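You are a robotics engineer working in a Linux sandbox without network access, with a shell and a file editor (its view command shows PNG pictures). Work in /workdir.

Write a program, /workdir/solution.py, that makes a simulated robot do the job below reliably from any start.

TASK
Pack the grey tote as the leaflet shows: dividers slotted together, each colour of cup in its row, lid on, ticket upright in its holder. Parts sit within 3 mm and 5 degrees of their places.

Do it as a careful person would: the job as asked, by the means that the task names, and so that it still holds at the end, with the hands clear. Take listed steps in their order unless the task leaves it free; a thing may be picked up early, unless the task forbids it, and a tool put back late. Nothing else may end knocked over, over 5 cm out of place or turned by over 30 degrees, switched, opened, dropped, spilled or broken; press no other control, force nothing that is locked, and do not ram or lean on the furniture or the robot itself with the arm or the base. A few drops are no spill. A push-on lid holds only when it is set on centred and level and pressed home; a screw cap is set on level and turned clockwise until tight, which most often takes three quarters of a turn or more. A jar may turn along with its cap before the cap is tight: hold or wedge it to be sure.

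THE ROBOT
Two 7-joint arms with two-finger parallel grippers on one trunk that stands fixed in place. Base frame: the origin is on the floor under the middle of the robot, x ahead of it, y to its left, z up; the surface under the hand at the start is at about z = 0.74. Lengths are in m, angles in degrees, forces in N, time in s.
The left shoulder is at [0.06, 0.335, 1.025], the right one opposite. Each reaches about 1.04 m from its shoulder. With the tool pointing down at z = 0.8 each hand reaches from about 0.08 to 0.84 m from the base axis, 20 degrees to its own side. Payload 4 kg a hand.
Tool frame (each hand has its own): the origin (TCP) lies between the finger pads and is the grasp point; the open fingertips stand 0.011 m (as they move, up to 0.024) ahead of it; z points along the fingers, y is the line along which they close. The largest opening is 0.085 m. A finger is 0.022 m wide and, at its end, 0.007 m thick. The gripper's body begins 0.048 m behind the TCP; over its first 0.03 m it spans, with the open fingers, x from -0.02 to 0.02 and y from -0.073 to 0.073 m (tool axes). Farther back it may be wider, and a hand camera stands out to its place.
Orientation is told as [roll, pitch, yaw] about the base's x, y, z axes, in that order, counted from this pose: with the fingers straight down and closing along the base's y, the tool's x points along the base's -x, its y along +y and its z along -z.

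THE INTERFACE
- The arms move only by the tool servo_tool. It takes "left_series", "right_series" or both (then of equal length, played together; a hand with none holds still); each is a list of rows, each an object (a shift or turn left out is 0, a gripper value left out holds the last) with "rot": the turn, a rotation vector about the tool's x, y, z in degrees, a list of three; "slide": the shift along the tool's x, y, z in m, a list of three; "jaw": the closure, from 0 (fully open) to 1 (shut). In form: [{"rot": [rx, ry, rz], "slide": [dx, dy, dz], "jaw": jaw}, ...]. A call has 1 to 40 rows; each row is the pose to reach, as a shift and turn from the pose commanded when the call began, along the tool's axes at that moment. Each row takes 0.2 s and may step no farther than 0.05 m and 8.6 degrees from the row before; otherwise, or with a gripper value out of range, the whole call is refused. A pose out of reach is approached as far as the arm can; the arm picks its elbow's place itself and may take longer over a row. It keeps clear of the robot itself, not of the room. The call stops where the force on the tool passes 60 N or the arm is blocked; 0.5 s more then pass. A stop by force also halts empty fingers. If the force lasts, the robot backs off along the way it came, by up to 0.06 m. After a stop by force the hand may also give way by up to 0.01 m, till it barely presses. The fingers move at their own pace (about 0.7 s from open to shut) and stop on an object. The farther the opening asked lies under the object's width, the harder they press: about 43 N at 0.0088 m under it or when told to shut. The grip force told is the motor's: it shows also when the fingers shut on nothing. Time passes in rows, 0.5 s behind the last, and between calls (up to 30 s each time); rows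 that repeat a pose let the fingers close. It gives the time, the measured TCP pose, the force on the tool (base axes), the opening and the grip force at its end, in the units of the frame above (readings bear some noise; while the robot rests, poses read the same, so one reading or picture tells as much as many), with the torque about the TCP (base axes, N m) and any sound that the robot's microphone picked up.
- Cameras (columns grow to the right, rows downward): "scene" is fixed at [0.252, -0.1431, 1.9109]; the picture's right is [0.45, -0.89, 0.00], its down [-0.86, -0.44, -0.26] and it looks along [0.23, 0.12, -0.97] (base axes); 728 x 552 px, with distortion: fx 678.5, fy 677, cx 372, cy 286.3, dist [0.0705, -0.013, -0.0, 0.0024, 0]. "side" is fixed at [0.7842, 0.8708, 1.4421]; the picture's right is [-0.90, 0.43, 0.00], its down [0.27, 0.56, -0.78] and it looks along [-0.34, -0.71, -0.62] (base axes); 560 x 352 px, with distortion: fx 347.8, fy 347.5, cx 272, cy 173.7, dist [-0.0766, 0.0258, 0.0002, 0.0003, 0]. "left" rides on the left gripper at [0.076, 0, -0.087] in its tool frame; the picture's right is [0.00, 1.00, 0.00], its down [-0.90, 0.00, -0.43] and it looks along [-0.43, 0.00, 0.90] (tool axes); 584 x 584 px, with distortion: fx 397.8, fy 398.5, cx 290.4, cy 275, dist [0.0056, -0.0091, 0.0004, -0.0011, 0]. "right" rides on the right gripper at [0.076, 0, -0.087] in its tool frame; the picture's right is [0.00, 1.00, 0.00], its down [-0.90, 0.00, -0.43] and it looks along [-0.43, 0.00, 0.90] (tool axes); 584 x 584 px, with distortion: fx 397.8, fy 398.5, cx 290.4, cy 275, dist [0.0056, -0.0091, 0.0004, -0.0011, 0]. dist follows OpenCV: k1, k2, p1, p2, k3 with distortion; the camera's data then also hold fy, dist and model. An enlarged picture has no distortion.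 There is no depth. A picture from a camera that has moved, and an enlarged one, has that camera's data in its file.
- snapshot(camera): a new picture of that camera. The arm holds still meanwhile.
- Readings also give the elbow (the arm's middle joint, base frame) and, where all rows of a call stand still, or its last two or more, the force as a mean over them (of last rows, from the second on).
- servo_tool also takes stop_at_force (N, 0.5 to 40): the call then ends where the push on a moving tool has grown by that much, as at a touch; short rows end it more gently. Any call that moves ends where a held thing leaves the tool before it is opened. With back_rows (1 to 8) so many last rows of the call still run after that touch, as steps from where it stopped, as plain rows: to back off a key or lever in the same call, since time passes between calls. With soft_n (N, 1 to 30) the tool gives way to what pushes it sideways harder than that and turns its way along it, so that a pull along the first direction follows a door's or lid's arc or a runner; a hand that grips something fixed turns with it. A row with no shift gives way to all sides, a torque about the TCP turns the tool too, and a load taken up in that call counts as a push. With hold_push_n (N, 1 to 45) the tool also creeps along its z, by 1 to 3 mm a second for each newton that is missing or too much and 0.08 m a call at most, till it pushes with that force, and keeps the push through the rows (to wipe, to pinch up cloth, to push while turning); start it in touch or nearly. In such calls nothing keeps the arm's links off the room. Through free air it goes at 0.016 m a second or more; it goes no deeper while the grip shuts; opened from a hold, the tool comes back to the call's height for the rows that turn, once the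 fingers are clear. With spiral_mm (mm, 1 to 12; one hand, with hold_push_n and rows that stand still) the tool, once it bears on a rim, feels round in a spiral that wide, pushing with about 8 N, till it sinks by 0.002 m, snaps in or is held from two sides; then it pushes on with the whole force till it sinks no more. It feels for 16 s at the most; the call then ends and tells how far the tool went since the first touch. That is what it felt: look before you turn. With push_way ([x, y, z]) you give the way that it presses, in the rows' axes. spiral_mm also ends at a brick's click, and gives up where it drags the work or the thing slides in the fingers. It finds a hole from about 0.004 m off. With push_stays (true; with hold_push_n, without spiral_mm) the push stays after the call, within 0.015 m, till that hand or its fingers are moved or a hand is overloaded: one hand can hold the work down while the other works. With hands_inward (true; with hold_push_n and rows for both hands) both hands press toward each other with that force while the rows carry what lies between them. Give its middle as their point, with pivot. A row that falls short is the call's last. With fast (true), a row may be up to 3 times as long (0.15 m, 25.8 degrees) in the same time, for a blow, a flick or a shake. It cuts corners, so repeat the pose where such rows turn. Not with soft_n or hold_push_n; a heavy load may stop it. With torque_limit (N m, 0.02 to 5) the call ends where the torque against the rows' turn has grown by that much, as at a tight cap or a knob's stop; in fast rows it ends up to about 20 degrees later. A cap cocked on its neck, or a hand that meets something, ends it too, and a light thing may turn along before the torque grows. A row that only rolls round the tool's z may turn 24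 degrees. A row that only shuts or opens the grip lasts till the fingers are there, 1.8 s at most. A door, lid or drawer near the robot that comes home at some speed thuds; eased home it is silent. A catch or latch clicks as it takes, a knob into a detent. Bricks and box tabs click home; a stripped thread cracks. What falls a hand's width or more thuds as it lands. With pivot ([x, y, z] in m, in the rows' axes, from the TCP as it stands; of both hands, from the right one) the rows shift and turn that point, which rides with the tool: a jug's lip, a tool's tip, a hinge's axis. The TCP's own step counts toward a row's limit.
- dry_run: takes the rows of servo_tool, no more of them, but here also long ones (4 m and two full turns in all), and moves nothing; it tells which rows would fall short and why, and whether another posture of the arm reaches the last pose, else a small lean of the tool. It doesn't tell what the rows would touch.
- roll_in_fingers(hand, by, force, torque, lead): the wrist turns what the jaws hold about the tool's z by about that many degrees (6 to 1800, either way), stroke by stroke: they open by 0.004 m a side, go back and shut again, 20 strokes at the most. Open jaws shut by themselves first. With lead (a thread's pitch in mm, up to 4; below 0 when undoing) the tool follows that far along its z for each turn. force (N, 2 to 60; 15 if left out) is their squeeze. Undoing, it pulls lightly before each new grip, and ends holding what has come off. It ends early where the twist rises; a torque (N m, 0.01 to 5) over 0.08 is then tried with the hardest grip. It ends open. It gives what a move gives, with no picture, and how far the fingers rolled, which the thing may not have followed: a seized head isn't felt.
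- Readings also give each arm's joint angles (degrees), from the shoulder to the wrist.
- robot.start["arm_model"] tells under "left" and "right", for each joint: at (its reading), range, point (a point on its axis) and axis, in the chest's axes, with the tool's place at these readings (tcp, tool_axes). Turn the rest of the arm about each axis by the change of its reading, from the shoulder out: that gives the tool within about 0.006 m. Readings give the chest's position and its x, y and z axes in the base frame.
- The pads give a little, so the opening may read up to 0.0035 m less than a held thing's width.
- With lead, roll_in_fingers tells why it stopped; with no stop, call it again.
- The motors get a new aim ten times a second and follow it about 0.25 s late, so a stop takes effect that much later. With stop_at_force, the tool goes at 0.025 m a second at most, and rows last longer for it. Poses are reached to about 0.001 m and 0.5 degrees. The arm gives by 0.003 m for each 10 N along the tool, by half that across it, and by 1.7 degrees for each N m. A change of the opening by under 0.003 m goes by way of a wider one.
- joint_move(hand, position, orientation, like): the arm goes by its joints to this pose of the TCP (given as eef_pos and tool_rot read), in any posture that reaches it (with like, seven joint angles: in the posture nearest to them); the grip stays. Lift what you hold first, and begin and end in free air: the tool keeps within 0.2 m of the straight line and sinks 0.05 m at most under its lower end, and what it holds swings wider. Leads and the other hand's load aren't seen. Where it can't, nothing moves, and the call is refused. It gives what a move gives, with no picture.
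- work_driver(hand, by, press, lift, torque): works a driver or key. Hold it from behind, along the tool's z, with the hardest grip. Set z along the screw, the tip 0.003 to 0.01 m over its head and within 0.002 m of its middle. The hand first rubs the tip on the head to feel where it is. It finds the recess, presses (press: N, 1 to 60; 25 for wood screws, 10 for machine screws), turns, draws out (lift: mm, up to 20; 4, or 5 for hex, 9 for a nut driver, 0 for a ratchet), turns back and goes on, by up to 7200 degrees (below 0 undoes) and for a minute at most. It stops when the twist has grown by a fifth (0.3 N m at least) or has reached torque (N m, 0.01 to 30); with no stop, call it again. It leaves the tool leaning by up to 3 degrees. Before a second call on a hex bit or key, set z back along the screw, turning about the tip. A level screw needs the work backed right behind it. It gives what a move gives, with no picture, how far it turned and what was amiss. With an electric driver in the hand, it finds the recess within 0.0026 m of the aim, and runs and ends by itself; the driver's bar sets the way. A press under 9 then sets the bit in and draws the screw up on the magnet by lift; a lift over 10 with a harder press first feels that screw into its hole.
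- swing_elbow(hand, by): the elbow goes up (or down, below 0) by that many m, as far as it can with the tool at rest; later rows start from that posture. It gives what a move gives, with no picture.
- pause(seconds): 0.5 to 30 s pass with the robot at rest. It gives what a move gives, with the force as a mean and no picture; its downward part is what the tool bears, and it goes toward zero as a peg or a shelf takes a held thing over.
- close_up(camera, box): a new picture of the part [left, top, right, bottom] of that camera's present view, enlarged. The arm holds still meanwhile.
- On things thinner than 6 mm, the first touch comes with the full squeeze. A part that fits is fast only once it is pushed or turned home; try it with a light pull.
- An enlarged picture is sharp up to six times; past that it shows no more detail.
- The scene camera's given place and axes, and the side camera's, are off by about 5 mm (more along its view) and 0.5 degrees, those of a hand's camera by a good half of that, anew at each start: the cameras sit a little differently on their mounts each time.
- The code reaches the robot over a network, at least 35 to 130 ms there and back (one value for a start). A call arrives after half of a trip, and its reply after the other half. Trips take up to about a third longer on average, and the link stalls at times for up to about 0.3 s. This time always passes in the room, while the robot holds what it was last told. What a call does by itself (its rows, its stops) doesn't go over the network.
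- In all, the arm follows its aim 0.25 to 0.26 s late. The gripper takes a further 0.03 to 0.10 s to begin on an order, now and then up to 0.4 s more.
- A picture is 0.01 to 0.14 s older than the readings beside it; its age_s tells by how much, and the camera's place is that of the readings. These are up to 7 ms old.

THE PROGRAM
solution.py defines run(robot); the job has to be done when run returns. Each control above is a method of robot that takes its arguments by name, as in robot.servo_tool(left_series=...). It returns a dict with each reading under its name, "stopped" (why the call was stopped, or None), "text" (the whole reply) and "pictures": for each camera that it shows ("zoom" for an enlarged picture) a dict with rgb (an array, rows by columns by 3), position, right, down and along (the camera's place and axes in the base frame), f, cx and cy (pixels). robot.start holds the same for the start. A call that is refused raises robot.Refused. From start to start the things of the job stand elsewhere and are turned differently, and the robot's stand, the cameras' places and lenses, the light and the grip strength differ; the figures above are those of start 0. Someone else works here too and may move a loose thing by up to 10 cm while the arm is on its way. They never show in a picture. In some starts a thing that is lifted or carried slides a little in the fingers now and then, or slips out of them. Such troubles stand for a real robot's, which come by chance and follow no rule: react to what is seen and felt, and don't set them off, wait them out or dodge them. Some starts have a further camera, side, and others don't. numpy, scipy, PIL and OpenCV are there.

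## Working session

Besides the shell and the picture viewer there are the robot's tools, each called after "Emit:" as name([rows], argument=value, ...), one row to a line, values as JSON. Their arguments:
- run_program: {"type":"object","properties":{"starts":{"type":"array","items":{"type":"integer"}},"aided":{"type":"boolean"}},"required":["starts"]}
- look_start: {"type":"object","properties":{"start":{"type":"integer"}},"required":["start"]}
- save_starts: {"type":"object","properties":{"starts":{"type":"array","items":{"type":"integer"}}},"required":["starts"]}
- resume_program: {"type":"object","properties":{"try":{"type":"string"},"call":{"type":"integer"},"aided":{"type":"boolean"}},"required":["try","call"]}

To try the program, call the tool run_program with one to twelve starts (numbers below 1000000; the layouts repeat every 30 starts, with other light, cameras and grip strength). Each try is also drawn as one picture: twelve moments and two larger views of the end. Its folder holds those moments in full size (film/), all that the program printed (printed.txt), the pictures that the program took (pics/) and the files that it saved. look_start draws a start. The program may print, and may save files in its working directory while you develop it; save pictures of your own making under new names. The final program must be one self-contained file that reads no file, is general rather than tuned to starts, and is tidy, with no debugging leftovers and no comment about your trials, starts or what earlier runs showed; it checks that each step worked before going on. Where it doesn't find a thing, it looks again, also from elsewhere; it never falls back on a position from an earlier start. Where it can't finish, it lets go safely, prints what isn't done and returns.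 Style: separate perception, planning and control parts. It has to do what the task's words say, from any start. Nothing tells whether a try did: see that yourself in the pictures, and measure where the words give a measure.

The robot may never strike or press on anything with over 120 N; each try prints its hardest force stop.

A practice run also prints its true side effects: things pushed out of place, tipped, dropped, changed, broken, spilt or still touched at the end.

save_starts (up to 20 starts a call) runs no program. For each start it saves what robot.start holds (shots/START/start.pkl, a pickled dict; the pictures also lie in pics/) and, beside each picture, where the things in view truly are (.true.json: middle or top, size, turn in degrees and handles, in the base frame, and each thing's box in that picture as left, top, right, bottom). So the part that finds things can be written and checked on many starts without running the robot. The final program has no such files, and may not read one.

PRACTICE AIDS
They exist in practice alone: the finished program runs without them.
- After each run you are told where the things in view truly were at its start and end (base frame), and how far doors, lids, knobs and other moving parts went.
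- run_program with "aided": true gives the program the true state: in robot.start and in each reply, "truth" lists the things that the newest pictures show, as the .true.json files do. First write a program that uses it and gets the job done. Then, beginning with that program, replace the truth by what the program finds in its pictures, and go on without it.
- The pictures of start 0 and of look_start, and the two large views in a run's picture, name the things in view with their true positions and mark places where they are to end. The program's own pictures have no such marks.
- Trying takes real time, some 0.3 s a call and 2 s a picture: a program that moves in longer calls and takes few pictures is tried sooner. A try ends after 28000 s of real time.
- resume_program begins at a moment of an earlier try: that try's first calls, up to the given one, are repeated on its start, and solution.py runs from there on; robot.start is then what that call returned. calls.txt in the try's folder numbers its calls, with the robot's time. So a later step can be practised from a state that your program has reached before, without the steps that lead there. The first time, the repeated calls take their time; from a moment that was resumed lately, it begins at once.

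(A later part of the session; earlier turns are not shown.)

View /workdir/v/a.png

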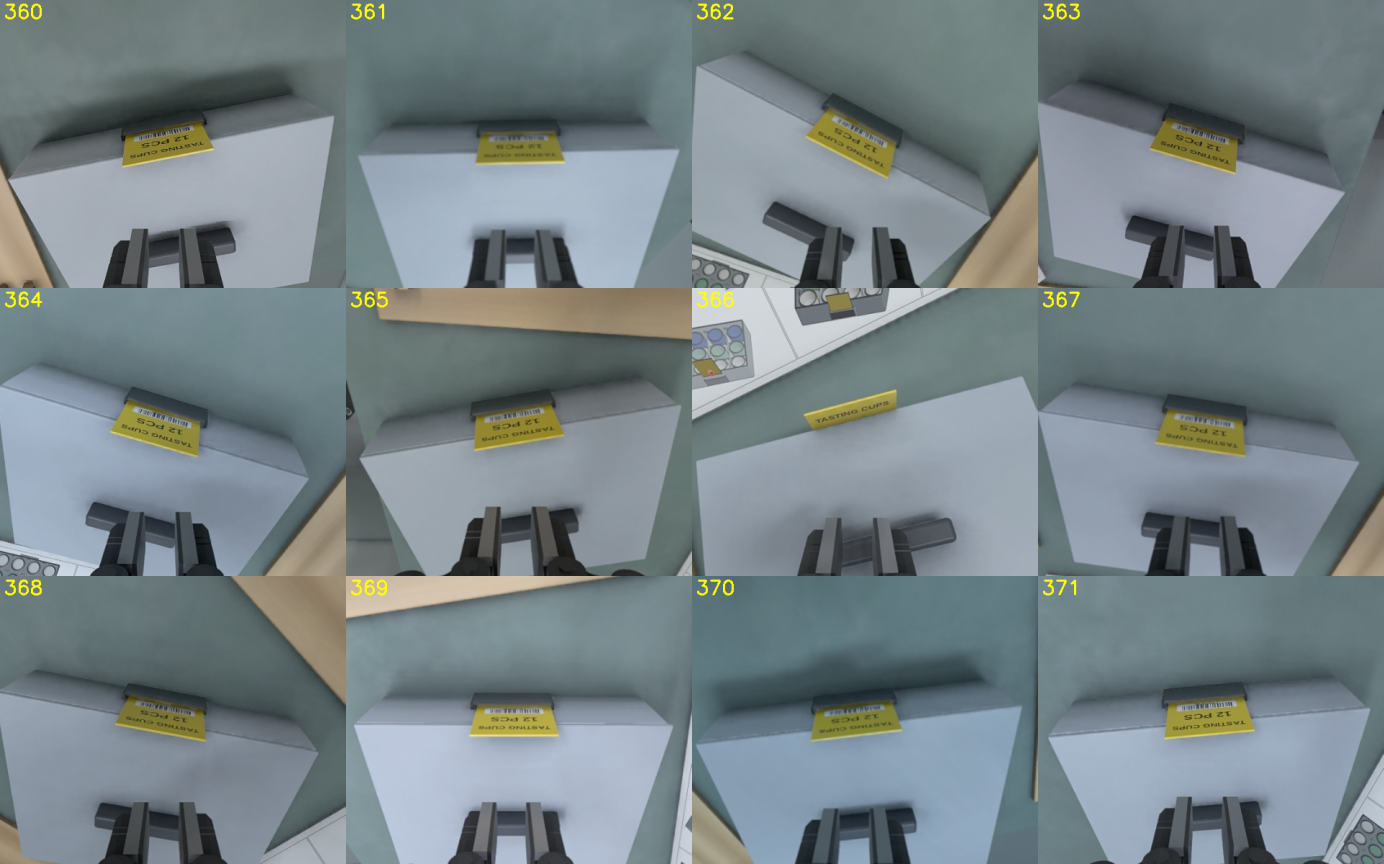

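View /workdir/runs/043_start364/film.png

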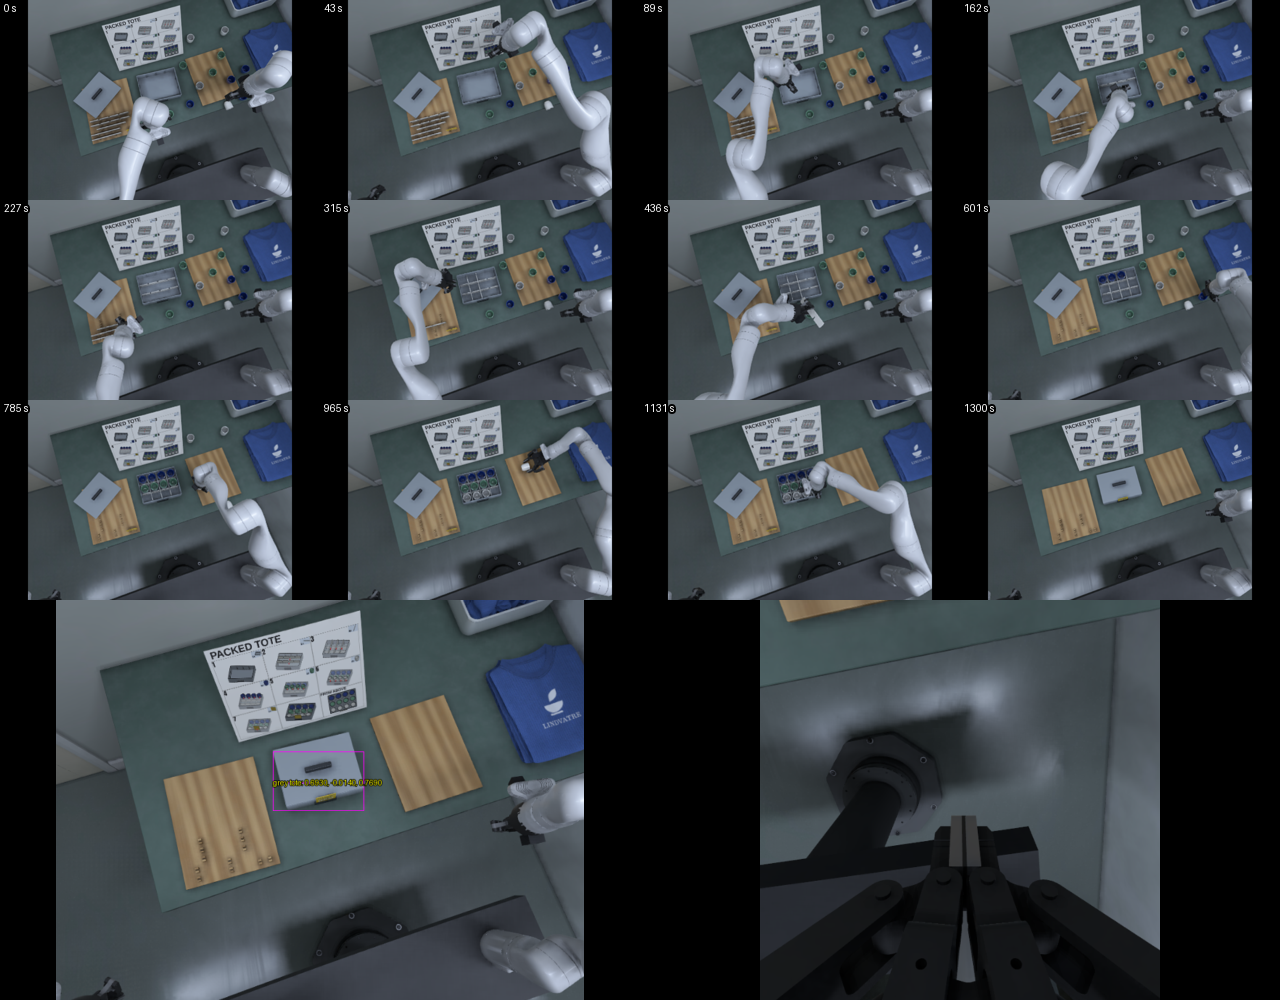

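Emit:
run_program(starts=[372,373,374,375,376,377,378,379,380,381,382,383])

```text
start 372: the program ran to its end; ended at 1141 s after 721 calls; force stops 0; side effects: none; picture: runs/044_start372/film.png
truly, at the start (base frame, m): grey tote middle [0.577, 0.201, 0.769], turned 1.0 degrees; long divider middle [0.479, 0.514, 0.766], turned -94.0 degrees; long divider middle [0.506, 0.512, 0.766], turned -94.0 degrees; short divider middle [0.403, 0.558, 0.766], turned -94.0 degrees; short divider middle [0.429, 0.556, 0.766], turned -94.0 degrees; short divider middle [0.453, 0.516, 0.766], turned -94.0 degrees; white tasting cup middle [0.89, -0.253, 0.763], turned -39.0 degrees; white tasting cup middle [0.441, -0.391, 0.763], turned -26.0 degrees; white tasting cup middle [0.561, 0.012, 0.763], turned -49.0 degrees; white tasting cup middle [0.631, -0.025, 0.761], turned -178.0 degrees; green tasting cup middle [0.723, -0.352, 0.763], turned -62.0 degrees; green tasting cup middle [0.821, -0.162, 0.763], turned 130.0 degrees; green tasting cup middle [0.62, -0.199, 0.771], turned 74.0 degrees; green tasting cup middle [0.698, -0.026, 0.763], turned -93.0 degrees; blue tasting cup middle [0.499, -0.146, 0.771], turned 44.0 degrees; blue tasting cup middle [0.561, -0.297, 0.771], turned -135.0 degrees
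truly, at the end (base frame, m): grey tote middle [0.581, 0.202, 0.769], turned 1.0 degrees; long divider middle [0.581, 0.235, 0.762], turned -179.0 degrees; long divider middle [0.581, 0.177, 0.762], turned -179.0 degrees; short divider middle [0.581, 0.205, 0.762], turned 91.0 degrees; short divider middle [0.523, 0.205, 0.762], turned 91.0 degrees; short divider middle [0.639, 0.206, 0.762], turned 91.0 degrees; white tasting cup middle [0.61, 0.147, 0.767], turned -160.0 degrees; white tasting cup middle [0.496, 0.147, 0.767], turned -26.0 degrees; white tasting cup middle [0.669, 0.149, 0.767], turned -97.0 degrees; green tasting cup middle [0.552, 0.205, 0.767], turned 51.0 degrees; green tasting cup middle [0.669, 0.207, 0.767], turned -107.0 degrees; green tasting cup middle [0.494, 0.205, 0.767], turned 142.0 degrees; green tasting cup middle [0.611, 0.206, 0.767], turned -155.0 degrees; blue tasting cup middle [0.609, 0.265, 0.767], turned -24.0 degrees; blue tasting cup middle [0.552, 0.264, 0.767], turned -164.0 degrees; blue tasting cup middle [0.494, 0.262, 0.767], turned 79.0 degrees
The tote is packed.

start 373: the program ran to its end; ended at 1071 s after 674 calls; force stops 0; side effects: none; picture: runs/044_start373/film.png
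truly, at the start (base frame, m): grey tote middle [0.701, -0.011, 0.769], turned -72.0 degrees; long divider middle [0.575, 0.3, 0.766], turned -89.0 degrees; long divider middle [0.602, 0.301, 0.766], turned -89.0 degrees; short divider middle [0.495, 0.337, 0.766], turned -89.0 degrees; short divider middle [0.522, 0.337, 0.766], turned -89.0 degrees; short divider middle [0.549, 0.3, 0.766], turned -89.0 degrees; white tasting cup middle [0.465, -0.351, 0.761], turned 93.0 degrees; white tasting cup middle [0.886, -0.38, 0.761], turned 91.0 degrees; white tasting cup middle [0.618, -0.203, 0.763], turned -176.0 degrees; white tasting cup middle [0.826, -0.495, 0.763], turned -14.0 degrees; green tasting cup middle [0.799, -0.205, 0.763], turned -135.0 degrees; green tasting cup middle [0.676, -0.503, 0.763], turned 156.0 degrees; green tasting cup middle [0.516, -0.139, 0.763], turned 47.0 degrees; green tasting cup middle [0.798, -0.304, 0.771], turned -101.0 degrees; blue tasting cup middle [0.65, -0.36, 0.771], turned -12.0 degrees; blue tasting cup middle [0.639, -0.426, 0.771], turned -178.0 degrees
truly, at the end (base frame, m): grey tote middle [0.708, -0.011, 0.769], turned -72.0 degrees; long divider middle [0.739, -0.001, 0.762], turned -71.0 degrees; long divider middle [0.684, -0.019, 0.762], turned -71.0 degrees; short divider middle [0.711, -0.011, 0.762], turned 18.0 degrees; short divider middle [0.693, 0.045, 0.762], turned 18.0 degrees; short divider middle [0.73, -0.065, 0.762], turned 18.0 degrees; white tasting cup middle [0.666, -0.056, 0.767], turned -124.0 degrees; white tasting cup middle [0.685, -0.113, 0.767], turned -19.0 degrees; white tasting cup middle [0.629, 0.053, 0.767], turned -23.0 degrees; white tasting cup middle [0.646,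 0.001, 0.767], turned 108.0 degrees; green tasting cup middle [0.738, -0.092, 0.767], turned -147.0 degrees; green tasting cup middle [0.721, -0.036, 0.767], turned -96.0 degrees; green tasting cup middle [0.683, 0.073, 0.767], turned 3.0 degrees; blue tasting cup middle [0.758, 0.037, 0.767], turned 79.0 degrees; blue tasting cup middle [0.776, -0.018, 0.767], turned -103.0 degrees; blue tasting cup middle [0.739, 0.092, 0.767], turned 70.0 degrees
The tote is packed.

start 374: the program ran to its end; ended at 923 s after 577 calls; force stops 0; side effects: none; picture: runs/044_start374/film.png
truly, at the start (base frame, m): grey tote middle [0.657, -0.055, 0.769], turned -72.0 degrees; long divider middle [0.569, 0.258, 0.766], turned -90.0 degrees; long divider middle [0.595, 0.258, 0.766], turned -90.0 degrees; short divider middle [0.489, 0.296, 0.766], turned -90.0 degrees; short divider middle [0.516, 0.295, 0.766], turned -90.0 degrees; short divider middle [0.542, 0.258, 0.766], turned -90.0 degrees; white tasting cup middle [0.59, -0.327, 0.771], turned 89.0 degrees; white tasting cup middle [0.584, -0.239, 0.763], turned 105.0 degrees; white tasting cup middle [0.678, -0.597, 0.763], turned -173.0 degrees; white tasting cup middle [0.875, -0.481, 0.761], turned -80.0 degrees; green tasting cup middle [0.49, -0.096, 0.763], turned 83.0 degrees; green tasting cup middle [0.757, -0.251, 0.763], turned -14.0 degrees; green tasting cup middle [0.68, -0.3, 0.771], turned 156.0 degrees; green tasting cup middle [0.495, -0.253, 0.763], turned 60.0 degrees; blue tasting cup middle [0.615, -0.482, 0.771], turned -20.0 degrees; blue tasting cup middle [0.603, -0.57, 0.763], turned 81.0 degrees
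truly, at the end (base frame, m): grey tote middle [0.663, -0.06, 0.769], turned -71.0 degrees; long divider middle [0.694, -0.05, 0.762], turned -71.0 degrees; long divider middle [0.639, -0.068, 0.762], turned -71.0 degrees; short divider middle [0.666, -0.059, 0.762], turned 19.0 degrees; short divider middle [0.647, -0.004, 0.762], turned 19.0 degrees; short divider middle [0.685, -0.114, 0.762], turned -161.0 degrees; white tasting cup middle [0.602, -0.05, 0.767], turned 152.0 degrees; white tasting cup middle [0.618, -0.104, 0.767], turned 166.0 degrees; white tasting cup middle [0.584, 0.004, 0.767], turned 93.0 degrees; white tasting cup middle [0.639, -0.16, 0.767], turned -116.0 degrees; green tasting cup middle [0.657, -0.032, 0.767], turned -123.0 degrees; green tasting cup middle [0.693, -0.141, 0.767], turned -17.0 degrees; green tasting cup middle [0.638, 0.024, 0.767], turned -28.0 degrees; green tasting cup middle [0.676, -0.086, 0.767], turned -123.0 degrees; blue tasting cup middle [0.713, -0.013, 0.767], turned 84.0 degrees; blue tasting cup middle [0.731, -0.068, 0.767], turned 170.0 degrees
The tote is packed.

start 375: the program ran to its end; ended at 1008 s after 640 calls; force stops 0; side effects: none; picture: runs/044_start375/film.png
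truly, at the start (base frame, m): grey tote middle [0.535, -0.017, 0.769], turned 93.0 degrees; long divider middle [0.476, 0.322, 0.766], turned -90.0 degrees; long divider middle [0.502, 0.322, 0.766], turned -90.0 degrees; short divider middle [0.396, 0.36, 0.766], turned -90.0 degrees; short divider middle [0.423, 0.36, 0.766], turned -90.0 degrees; short divider middle [0.449, 0.322, 0.766], turned -90.0 degrees; white tasting cup middle [0.455, -0.195, 0.763], turned 130.0 degrees; white tasting cup middle [0.592, -0.446, 0.771], turned 12.0 degrees; white tasting cup middle [0.381, -0.102, 0.763], turned 16.0 degrees; white tasting cup middle [0.687, -0.528, 0.761], turned -177.0 degrees; green tasting cup middle [0.494, -0.515, 0.763], turned 40.0 degrees; green tasting cup middle [0.781, -0.361, 0.763], turned -144.0 degrees; green tasting cup middle [0.454, -0.312, 0.771], turned -100.0 degrees; green tasting cup middle [0.673, -0.235, 0.771], turned 84.0 degrees; blue tasting cup middle [0.506, -0.379, 0.771], turned 0.0 degrees; blue tasting cup middle [0.664, -0.352, 0.771], turned 12.0 degrees
truly, at the end (base frame, m): grey tote middle [0.538, -0.02, 0.769], turned 94.0 degrees; long divider middle [0.506, -0.022, 0.762], turned -86.0 degrees; long divider middle [0.563, -0.018, 0.762], turned -86.0 degrees; short divider middle [0.534, -0.02, 0.762], turned -176.0 degrees; short divider middle [0.539, -0.078, 0.762], turned -176.0 degrees; short divider middle [0.53, 0.037, 0.762], turned 4.0 degrees; white tasting cup middle [0.594, -0.045, 0.767], turned 44.0 degrees; white tasting cup middle [0.598, -0.103, 0.767], turned 103.0 degrees; white tasting cup middle [0.591, 0.011, 0.767], turned 172.0 degrees; white tasting cup middle [0.586, 0.071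, 0.767], turned 139.0 degrees; green tasting cup middle [0.54, -0.108, 0.767], turned 158.0 degrees; green tasting cup middle [0.53, 0.066, 0.767], turned -117.0 degrees; green tasting cup middle [0.533, 0.008, 0.767], turned -52.0 degrees; green tasting cup middle [0.536, -0.049, 0.767], turned 111.0 degrees; blue tasting cup middle [0.478, -0.053, 0.767], turned 50.0 degrees; blue tasting cup middle [0.475, 0.004, 0.767], turned 59.0 degrees
The tote is packed.

start 376: the program ran to its end; ended at 1025 s after 599 calls; force stops 0; side effects: none; picture: runs/044_start376/film.png
truly, at the start (base frame, m): grey tote middle [0.561, 0.095, 0.769], turned -153.0 degrees; long divider middle [0.483, 0.411, 0.766], turned -90.0 degrees; long divider middle [0.51, 0.412, 0.766], turned -90.0 degrees; short divider middle [0.404, 0.449, 0.766], turned -90.0 degrees; short divider middle [0.43, 0.449, 0.766], turned -90.0 degrees; short divider middle [0.457, 0.411, 0.766], turned -90.0 degrees; white tasting cup middle [0.61, -0.102, 0.763], turned 12.0 degrees; white tasting cup middle [0.608, -0.209, 0.771], turned -64.0 degrees; white tasting cup middle [0.418, -0.324, 0.771], turned 85.0 degrees; white tasting cup middle [0.647, -0.327, 0.771], turned -29.0 degrees; green tasting cup middle [0.544, -0.352, 0.771], turned -105.0 degrees; green tasting cup middle [0.781, -0.19, 0.763], turned -44.0 degrees; green tasting cup middle [0.795, -0.332, 0.763], turned -72.0 degrees; green tasting cup middle [0.558, -0.431, 0.763], turned -58.0 degrees; blue tasting cup middle [0.432, -0.436, 0.761], turned 19.0 degrees; blue tasting cup middle [0.511, -0.087, 0.763], turned -12.0 degrees
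truly, at the end (base frame, m): grey tote middle [0.558, 0.097, 0.769], turned -152.0 degrees; long divider middle [0.573, 0.068, 0.762], turned -152.0 degrees; long divider middle [0.546, 0.119, 0.762], turned -152.0 degrees; short divider middle [0.559, 0.094, 0.762], turned 118.0 degrees; short divider middle [0.611, 0.12, 0.762], turned 118.0 degrees; short divider middle [0.508, 0.067, 0.762], turned 118.0 degrees; white tasting cup middle [0.609, 0.186, 0.767], turned 172.0 degrees; white tasting cup middle [0.557, 0.158, 0.767], turned 52.0 degrees; white tasting cup middle [0.506, 0.132, 0.767], turned 71.0 degrees; white tasting cup middle [0.455, 0.104, 0.767], turned 64.0 degrees; green tasting cup middle [0.533, 0.08, 0.767], turned 13.0 degrees; green tasting cup middle [0.482, 0.053, 0.767], turned 88.0 degrees; green tasting cup middle [0.638, 0.134, 0.767], turned -2.0 degrees; green tasting cup middle [0.585, 0.106, 0.767], turned 59.0 degrees; blue tasting cup middle [0.509, 0.002, 0.767], turned 170.0 degrees; blue tasting cup middle [0.664, 0.083, 0.767], turned 81.0 degrees
a blue cup: the blue cup is no longer where it was
a blue cup: the blue cup is no longer where it was
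The tote is packed.

start 377: the program ran to its end; ended at 942 s after 609 calls; force stops 0; side effects: none; picture: runs/044_start377/film.png
truly, at the start (base frame, m): grey tote middle [0.573, 0.054, 0.769], turned 62.0 degrees; long divider middle [0.492, 0.406, 0.766], turned -89.0 degrees; long divider middle [0.518, 0.406, 0.766], turned -89.0 degrees; short divider middle [0.412, 0.443, 0.766], turned -89.0 degrees; short divider middle [0.438, 0.443, 0.766], turned -89.0 degrees; short divider middle [0.465, 0.406, 0.766], turned -89.0 degrees; white tasting cup middle [0.409, -0.308, 0.771], turned 159.0 degrees; white tasting cup middle [0.587, -0.447, 0.763], turned -24.0 degrees; white tasting cup middle [0.613, -0.238, 0.771], turned 165.0 degrees; white tasting cup middle [0.663, -0.496, 0.763], turned -7.0 degrees; green tasting cup middle [0.356, -0.23, 0.761], turned 88.0 degrees; green tasting cup middle [0.514, -0.323, 0.771], turned -99.0 degrees; green tasting cup middle [0.845, -0.278, 0.763], turned 101.0 degrees; green tasting cup middle [0.598, -0.334, 0.771], turned -24.0 degrees; blue tasting cup middle [0.436, -0.384, 0.771], turned -90.0 degrees; blue tasting cup middle [0.43, -0.474, 0.763], turned 115.0 degrees
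truly, at the end (base frame, m): grey tote middle [0.573, 0.056, 0.769], turned 62.0 degrees; long divider middle [0.545, 0.071, 0.762], turned 62.0 degrees; long divider middle [0.596, 0.044, 0.762], turned 62.0 degrees; short divider middle [0.571, 0.057, 0.762], turned 152.0 degrees; short divider middle [0.542, 0.007, 0.762], turned 152.0 degrees; short divider middle [0.598, 0.109, 0.762], turned 152.0 degrees; white tasting cup middle [0.662, 0.107, 0.767], turned 107.0 degrees; white tasting cup middle [0.581, -0.047, 0.767], turned 36.0 degrees; white tasting cup middle [0.607, 0.004, 0.767], turned -150.0 degrees; white tasting cup middle [0.635, 0.055, 0.767], turned 58.0 degrees; green tasting cup middle [0.611, 0.134, 0.767], turned 95.0 degrees; green tasting cup middle [0.556, 0.033, 0.767], turned -82.0 degrees; green tasting cup middle [0.583, 0.082, 0.767], turned 63.0 degrees; green tasting cup middle [0.529, -0.019, 0.767], turned 80.0 degrees; blue tasting cup middle [0.532, 0.111, 0.767], turned -97.0 degrees; blue tasting cup middle [0.505, 0.059, 0.767], turned 131.0 degrees
The tote is packed.

start 378: the program ran to its end; ended at 1261 s after 787 calls; force stops 0; side effects: none; picture: runs/044_start378/film.png
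truly, at the start (base frame, m): grey tote middle [0.606, 0.039, 0.769], turned 82.0 degrees; long divider middle [0.512, 0.354, 0.766], turned -88.0 degrees; long divider middle [0.539, 0.355, 0.766], turned -88.0 degrees; short divider middle [0.432, 0.389, 0.766], turned -88.0 degrees; short divider middle [0.458, 0.39, 0.766], turned -88.0 degrees; short divider middle [0.486, 0.353, 0.766], turned -88.0 degrees; white tasting cup middle [0.754, -0.354, 0.771], turned -174.0 degrees; white tasting cup middle [0.534, -0.253, 0.771], turned 74.0 degrees; white tasting cup middle [0.64, -0.138, 0.763], turned -92.0 degrees; white tasting cup middle [0.769, -0.447, 0.763], turned -19.0 degrees; green tasting cup middle [0.448, 0.016, 0.763], turned 99.0 degrees; green tasting cup middle [0.608, -0.23, 0.771], turned -154.0 degrees; green tasting cup middle [0.593, -0.476, 0.763], turned 9.0 degrees; green tasting cup middle [0.757, -0.242, 0.771], turned 104.0 degrees; blue tasting cup middle [0.648, -0.299, 0.771], turned -94.0 degrees; blue tasting cup middle [0.682, -0.486, 0.761], turned -160.0 degrees
truly, at the end (base frame, m): grey tote middle [0.613, 0.036, 0.769], turned 82.0 degrees; long divider middle [0.581, 0.04, 0.762], turned 82.0 degrees; long divider middle [0.639, 0.032, 0.762], turned 82.0 degrees; short divider middle [0.61, 0.037, 0.762], turned 172.0 degrees; short divider middle [0.618, 0.093, 0.762], turned 172.0 degrees; short divider middle [0.602, -0.021, 0.762], turned 172.0 degrees; white tasting cup middle [0.655, -0.057, 0.767], turned -159.0 degrees; white tasting cup middle [0.681, 0.116, 0.767], turned 36.0 degrees; white tasting cup middle [0.671, 0.058, 0.767], turned -141.0 degrees; white tasting cup middle [0.663, 0.0, 0.767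], turned -3.0 degrees; green tasting cup middle [0.613, 0.065, 0.767], turned 92.0 degrees; green tasting cup middle [0.605, 0.008, 0.767], turned 153.0 degrees; green tasting cup middle [0.599, -0.05, 0.767], turned 180.0 degrees; green tasting cup middle [0.623, 0.123, 0.767], turned -173.0 degrees; blue tasting cup middle [0.54, -0.042, 0.767], turned -35.0 degrees; blue tasting cup middle [0.548, 0.017, 0.767], turned -73.0 degrees
a short divider: the short divider slipped in the fingers
a short divider: the short divider slipped in the fingers
The tote is packed.

start 379: the program ran to its end; ended at 1076 s after 681 calls; force stops 0; side effects: none; picture: runs/044_start379/film.png
truly, at the start (base frame, m): grey tote middle [0.653, 0.096, 0.769], turned -91.0 degrees; long divider middle [0.627, 0.424, 0.766], turned -86.0 degrees; long divider middle [0.653, 0.425, 0.766], turned -86.0 degrees; short divider middle [0.545, 0.456, 0.766], turned -86.0 degrees; short divider middle [0.571, 0.457, 0.766], turned -86.0 degrees; short divider middle [0.6, 0.422, 0.766], turned -86.0 degrees; white tasting cup middle [0.674, -0.43, 0.763], turned 141.0 degrees; white tasting cup middle [0.556, -0.242, 0.771], turned -169.0 degrees; white tasting cup middle [0.775, -0.409, 0.763], turned 175.0 degrees; white tasting cup middle [0.852, -0.16, 0.771], turned -59.0 degrees; green tasting cup middle [0.654, -0.248, 0.771], turned -87.0 degrees; green tasting cup middle [0.742, -0.315, 0.771], turned -113.0 degrees; green tasting cup middle [0.727, -0.081, 0.763], turned -33.0 degrees; green tasting cup middle [0.658, -0.347, 0.771], turned -6.0 degrees; blue tasting cup middle [1.003, -0.343, 0.763], turned 91.0 degrees; blue tasting cup middle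 [0.57, -0.072, 0.763], turned 87.0 degrees
truly, at the end (base frame, m): grey tote middle [0.657, 0.099, 0.769], turned -91.0 degrees; long divider middle [0.689, 0.099, 0.762], turned 89.0 degrees; long divider middle [0.631, 0.1, 0.762], turned 89.0 degrees; short divider middle [0.66, 0.1, 0.762], turned 179.0 degrees; short divider middle [0.659, 0.042, 0.762], turned 179.0 degrees; white tasting cup middle [0.605, 0.189, 0.767], turned -62.0 degrees; white tasting cup middle [0.602, 0.129, 0.767], turned -123.0 degrees; white tasting cup middle [0.599, 0.072, 0.767], turned -12.0 degrees; white tasting cup middle [0.6, 0.013, 0.767], turned 52.0 degrees; green tasting cup middle [0.659, 0.07, 0.767], turned -2.0 degrees; green tasting cup middle [0.658, 0.013, 0.767], turned 43.0 degrees; green tasting cup middle [0.661, 0.188, 0.767], turned 42.0 degrees; green tasting cup middle [0.661, 0.128, 0.767], turned 82.0 degrees; blue tasting cup middle [0.717, 0.011, 0.767], turned 45.0 degrees; blue tasting cup middle [0.72, 0.185, 0.767], turned -51.0 degrees; blue tasting cup middle [0.719, 0.069, 0.767], turned 63.0 degrees
a short divider: the short divider slipped in the fingers
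The tote is packed.

start 380: the program ran to its end; ended at 1136 s after 700 calls; force stops 0; side effects: none; picture: runs/044_start380/film.png
truly, at the start (base frame, m): grey tote middle [0.527, 0.06, 0.769], turned 172.0 degrees; long divider middle [0.509, 0.413, 0.766], turned -91.0 degrees; long divider middle [0.535, 0.413, 0.766], turned -91.0 degrees; short divider middle [0.43, 0.452, 0.766], turned -91.0 degrees; short divider middle [0.456, 0.451, 0.766], turned -91.0 degrees; short divider middle [0.482, 0.414, 0.766], turned -91.0 degrees; white tasting cup middle [0.382, -0.438, 0.763], turned 15.0 degrees; white tasting cup middle [0.521, -0.208, 0.771], turned 106.0 degrees; white tasting cup middle [0.449, -0.099, 0.763], turned 75.0 degrees; white tasting cup middle [0.502, -0.486, 0.763], turned 117.0 degrees; green tasting cup middle [0.356, -0.211, 0.761], turned 76.0 degrees; green tasting cup middle [0.696, -0.097, 0.763], turned -4.0 degrees; green tasting cup middle [0.893, -0.32, 0.763], turned 179.0 degrees; green tasting cup middle [0.701, 0.031, 0.763], turned 82.0 degrees; blue tasting cup middle [0.686, -0.477, 0.761], turned -3.0 degrees; blue tasting cup middle [0.613, -0.293, 0.771], turned -31.0 degrees
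truly, at the end (base frame, m): grey tote middle [0.533, 0.058, 0.769], turned 171.0 degrees; long divider middle [0.528, 0.026, 0.762], turned 171.0 degrees; long divider middle [0.537, 0.083, 0.762], turned 171.0 degrees; short divider middle [0.533, 0.055, 0.762], turned 81.0 degrees; short divider middle [0.59, 0.046, 0.762], turned 81.0 degrees; short divider middle [0.475, 0.064, 0.762], turned -99.0 degrees; white tasting cup middle [0.456, 0.126, 0.767], turned 6.0 degrees; white tasting cup middle [0.629, 0.098, 0.767], turned 5.0 degrees; white tasting cup middle [0.514, 0.117, 0.767], turned 111.0 degrees; white tasting cup middle [0.571, 0.107, 0.767], turned -95.0 degrees; green tasting cup middle [0.62, 0.04, 0.767], turned 31.0 degrees; green tasting cup middle [0.561, 0.05, 0.767], turned 94.0 degrees; blue tasting cup middle [0.495, 0.001, 0.767], turned -45.0 degrees; blue tasting cup middle [0.61, -0.017, 0.767], turned 27.0 degrees; blue tasting cup middle [0.551, -0.008, 0.767], turned -168.0 degrees; tote lid middle [0.533, 0.055, 0.807], turned 171.0 degrees
a blue cup: the blue cup slipped in the fingers
a blue cup: the blue cup is no longer where it was
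The tote is packed.

start 381: the program ran to its end; ended at 978 s after 554 calls; force stops 0; side effects: none; picture: runs/044_start381/film.png
truly, at the start (base frame, m): grey tote middle [0.541, -0.006, 0.769], turned -134.0 degrees; long divider middle [0.52, 0.324, 0.766], turned -86.0 degrees; long divider middle [0.546, 0.326, 0.766], turned -86.0 degrees; short divider middle [0.437, 0.356, 0.766], turned -86.0 degrees; short divider middle [0.464, 0.358, 0.766], turned -86.0 degrees; short divider middle [0.493, 0.322, 0.766], turned -86.0 degrees; white tasting cup middle [0.424, -0.301, 0.763], turned -125.0 degrees; white tasting cup middle [0.516, -0.464, 0.763], turned 137.0 degrees; white tasting cup middle [0.908, -0.366, 0.763], turned 126.0 degrees; white tasting cup middle [0.628, -0.369, 0.771], turned -117.0 degrees; green tasting cup middle [0.472, -0.194, 0.771], turned -1.0 degrees; green tasting cup middle [0.642, -0.282, 0.771], turned -171.0 degrees; green tasting cup middle [0.64, -0.473, 0.763], turned 15.0 degrees; green tasting cup middle [0.508, -0.259, 0.771], turned -179.0 degrees; blue tasting cup middle [0.429, -0.414, 0.763], turned -15.0 degrees; blue tasting cup middle [0.737, -0.221, 0.771], turned 107.0 degrees
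truly, at the end (base frame, m): grey tote middle [0.544, -0.009, 0.769], turned -134.0 degrees; long divider middle [0.567, -0.032, 0.762], turned 46.0 degrees; long divider middle [0.526, 0.009, 0.762], turned 46.0 degrees; short divider middle [0.546, -0.012, 0.762], turned -44.0 degrees; short divider middle [0.587, 0.029, 0.762], turned -44.0 degrees; short divider middle [0.506, -0.053, 0.762], turned -44.0 degrees; white tasting cup middle [0.444, -0.033, 0.767], turned -59.0 degrees; white tasting cup middle [0.525, 0.051, 0.767], turned -159.0 degrees; white tasting cup middle [0.485, 0.008, 0.767], turned -99.0 degrees; white tasting cup middle [0.566, 0.092, 0.767], turned 38.0 degrees; green tasting cup middle [0.485, -0.075, 0.767], turned 110.0 degrees; green tasting cup middle [0.527, -0.033, 0.767], turned -59.0 degrees; green tasting cup middle [0.609, 0.052, 0.767], turned 150.0 degrees; green tasting cup middle [0.567, 0.009, 0.767], turned -66.0 degrees; blue tasting cup middle [0.607, -0.03, 0.767], turned 143.0 degrees; blue tasting cup middle [0.649, 0.009, 0.767], turned 177.0 degrees
a white cup: no arm can bring a white cup to its place
The tote is packed.

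start 382: the program ran to its end; ended at 1042 s after 638 calls; force stops 0; side effects: none; picture: runs/044_start382/film.png
truly, at the start (base frame, m): grey tote middle [0.574, 0.024, 0.769], turned -112.0 degrees; long divider middle [0.509, 0.397, 0.766], turned -90.0 degrees; long divider middle [0.536, 0.397, 0.766], turned -90.0 degrees; short divider middle [0.429, 0.433, 0.766], turned -90.0 degrees; short divider middle [0.456, 0.434, 0.766], turned -90.0 degrees; short divider middle [0.483, 0.396, 0.766], turned -90.0 degrees; white tasting cup middle [0.357, -0.381, 0.761], turned -84.0 degrees; white tasting cup middle [0.476, -0.393, 0.771], turned 175.0 degrees; white tasting cup middle [0.506, -0.183, 0.771], turned -85.0 degrees; white tasting cup middle [0.635, -0.46, 0.763], turned 91.0 degrees; green tasting cup middle [0.372, -0.223, 0.763], turned -159.0 degrees; green tasting cup middle [0.548, -0.311, 0.771], turned -8.0 degrees; green tasting cup middle [0.613, -0.222, 0.771], turned -177.0 degrees; green tasting cup middle [0.707, -0.203, 0.771], turned -98.0 degrees; blue tasting cup middle [0.51, -0.479, 0.763], turned 125.0 degrees; blue tasting cup middle [0.377, -0.304, 0.763], turned 176.0 degrees
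truly, at the end (base frame, m): grey tote middle [0.572, 0.03, 0.769], turned -113.0 degrees; long divider middle [0.602, 0.017, 0.762], turned 67.0 degrees; long divider middle [0.548, 0.04, 0.762], turned 67.0 degrees; short divider middle [0.575, 0.028, 0.762], turned 157.0 degrees; short divider middle [0.598, 0.082, 0.762], turned 157.0 degrees; short divider middle [0.553, -0.025, 0.762], turned 157.0 degrees; white tasting cup middle [0.489, -0.029, 0.767], turned -119.0 degrees; white tasting cup middle [0.533, 0.077, 0.767], turned -140.0 degrees; white tasting cup middle [0.555, 0.13, 0.767], turned -63.0 degrees; white tasting cup middle [0.511, 0.024, 0.767], turned -66.0 degrees; green tasting cup middle [0.542, -0.051, 0.767], turned -115.0 degrees; green tasting cup middle [0.609, 0.109, 0.767], turned 127.0 degrees; green tasting cup middle [0.587, 0.055, 0.767], turned -43.0 degrees; green tasting cup middle [0.564, 0.001, 0.767], turned 36.0 degrees; blue tasting cup middle [0.641, 0.034, 0.767], turned 169.0 degrees; blue tasting cup middle [0.617, -0.02, 0.767], turned -71.0 degrees
The tote is packed.

start 383: the program ran to its end; ended at 1316 s after 758 calls; force stops 0; side effects: none; picture: runs/044_start383/film.png
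truly, at the start (base frame, m): grey tote middle [0.602, 0.136, 0.769], turned -1.0 degrees; long divider middle [0.461, 0.41, 0.766], turned -90.0 degrees; long divider middle [0.488, 0.411, 0.766], turned -90.0 degrees; short divider middle [0.382, 0.448, 0.766], turned -90.0 degrees; short divider middle [0.408, 0.448, 0.766], turned -90.0 degrees; short divider middle [0.435, 0.41, 0.766], turned -90.0 degrees; white tasting cup middle [0.379, -0.29, 0.763], turned 26.0 degrees; white tasting cup middle [0.711, -0.438, 0.763], turned -93.0 degrees; white tasting cup middle [0.702, -0.026, 0.763], turned 116.0 degrees; green tasting cup middle [0.61, -0.177, 0.771], turned -82.0 degrees; green tasting cup middle [0.454, -0.343, 0.771], turned 109.0 degrees; green tasting cup middle [0.459, -0.257, 0.771], turned 24.0 degrees; green tasting cup middle [0.55, -0.103, 0.763], turned -175.0 degrees; blue tasting cup middle [0.534, -0.312, 0.771], turned -97.0 degrees; blue tasting cup middle [0.435, -0.063, 0.763], turned 0.0 degrees; blue tasting cup middle [0.834, -0.202, 0.763], turned -174.0 degrees
truly, at the end (base frame, m): grey tote middle [0.608, 0.136, 0.769], turned -2.0 degrees; long divider middle [0.607, 0.11, 0.762], turned 178.0 degrees; long divider middle [0.608, 0.168, 0.762], turned 178.0 degrees; short divider middle [0.608, 0.14, 0.762], turned 88.0 degrees; short divider middle [0.55, 0.141, 0.762], turned 88.0 degrees; short divider middle [0.666, 0.138, 0.762], turned 88.0 degrees; white tasting cup middle [0.696, 0.079, 0.767], turned -120.0 degrees; white tasting cup middle [0.636, 0.079, 0.767], turned 65.0 degrees; green tasting cup middle [0.579, 0.141, 0.767], turned 53.0 degrees; green tasting cup middle [0.521, 0.142, 0.767], turned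 152.0 degrees; green tasting cup middle [0.695, 0.137, 0.767], turned -16.0 degrees; green tasting cup middle [0.637, 0.139, 0.767], turned -154.0 degrees; blue tasting cup middle [0.638, 0.197, 0.767], turned 15.0 degrees; blue tasting cup middle [0.522, 0.199, 0.767], turned 44.0 degrees; blue tasting cup middle [0.697, 0.195, 0.767], turned -86.0 degrees; blue tasting cup middle [0.581, 0.199, 0.767], turned -141.0 degrees
a long divider: the long divider is not in the fingers
a long divider: the long divider is no longer where it was
a long divider: the long divider is no longer where it was
a long divider: the fingers missed the long divider
a long divider: the long divider is no longer where it was
The tote is packed.
```

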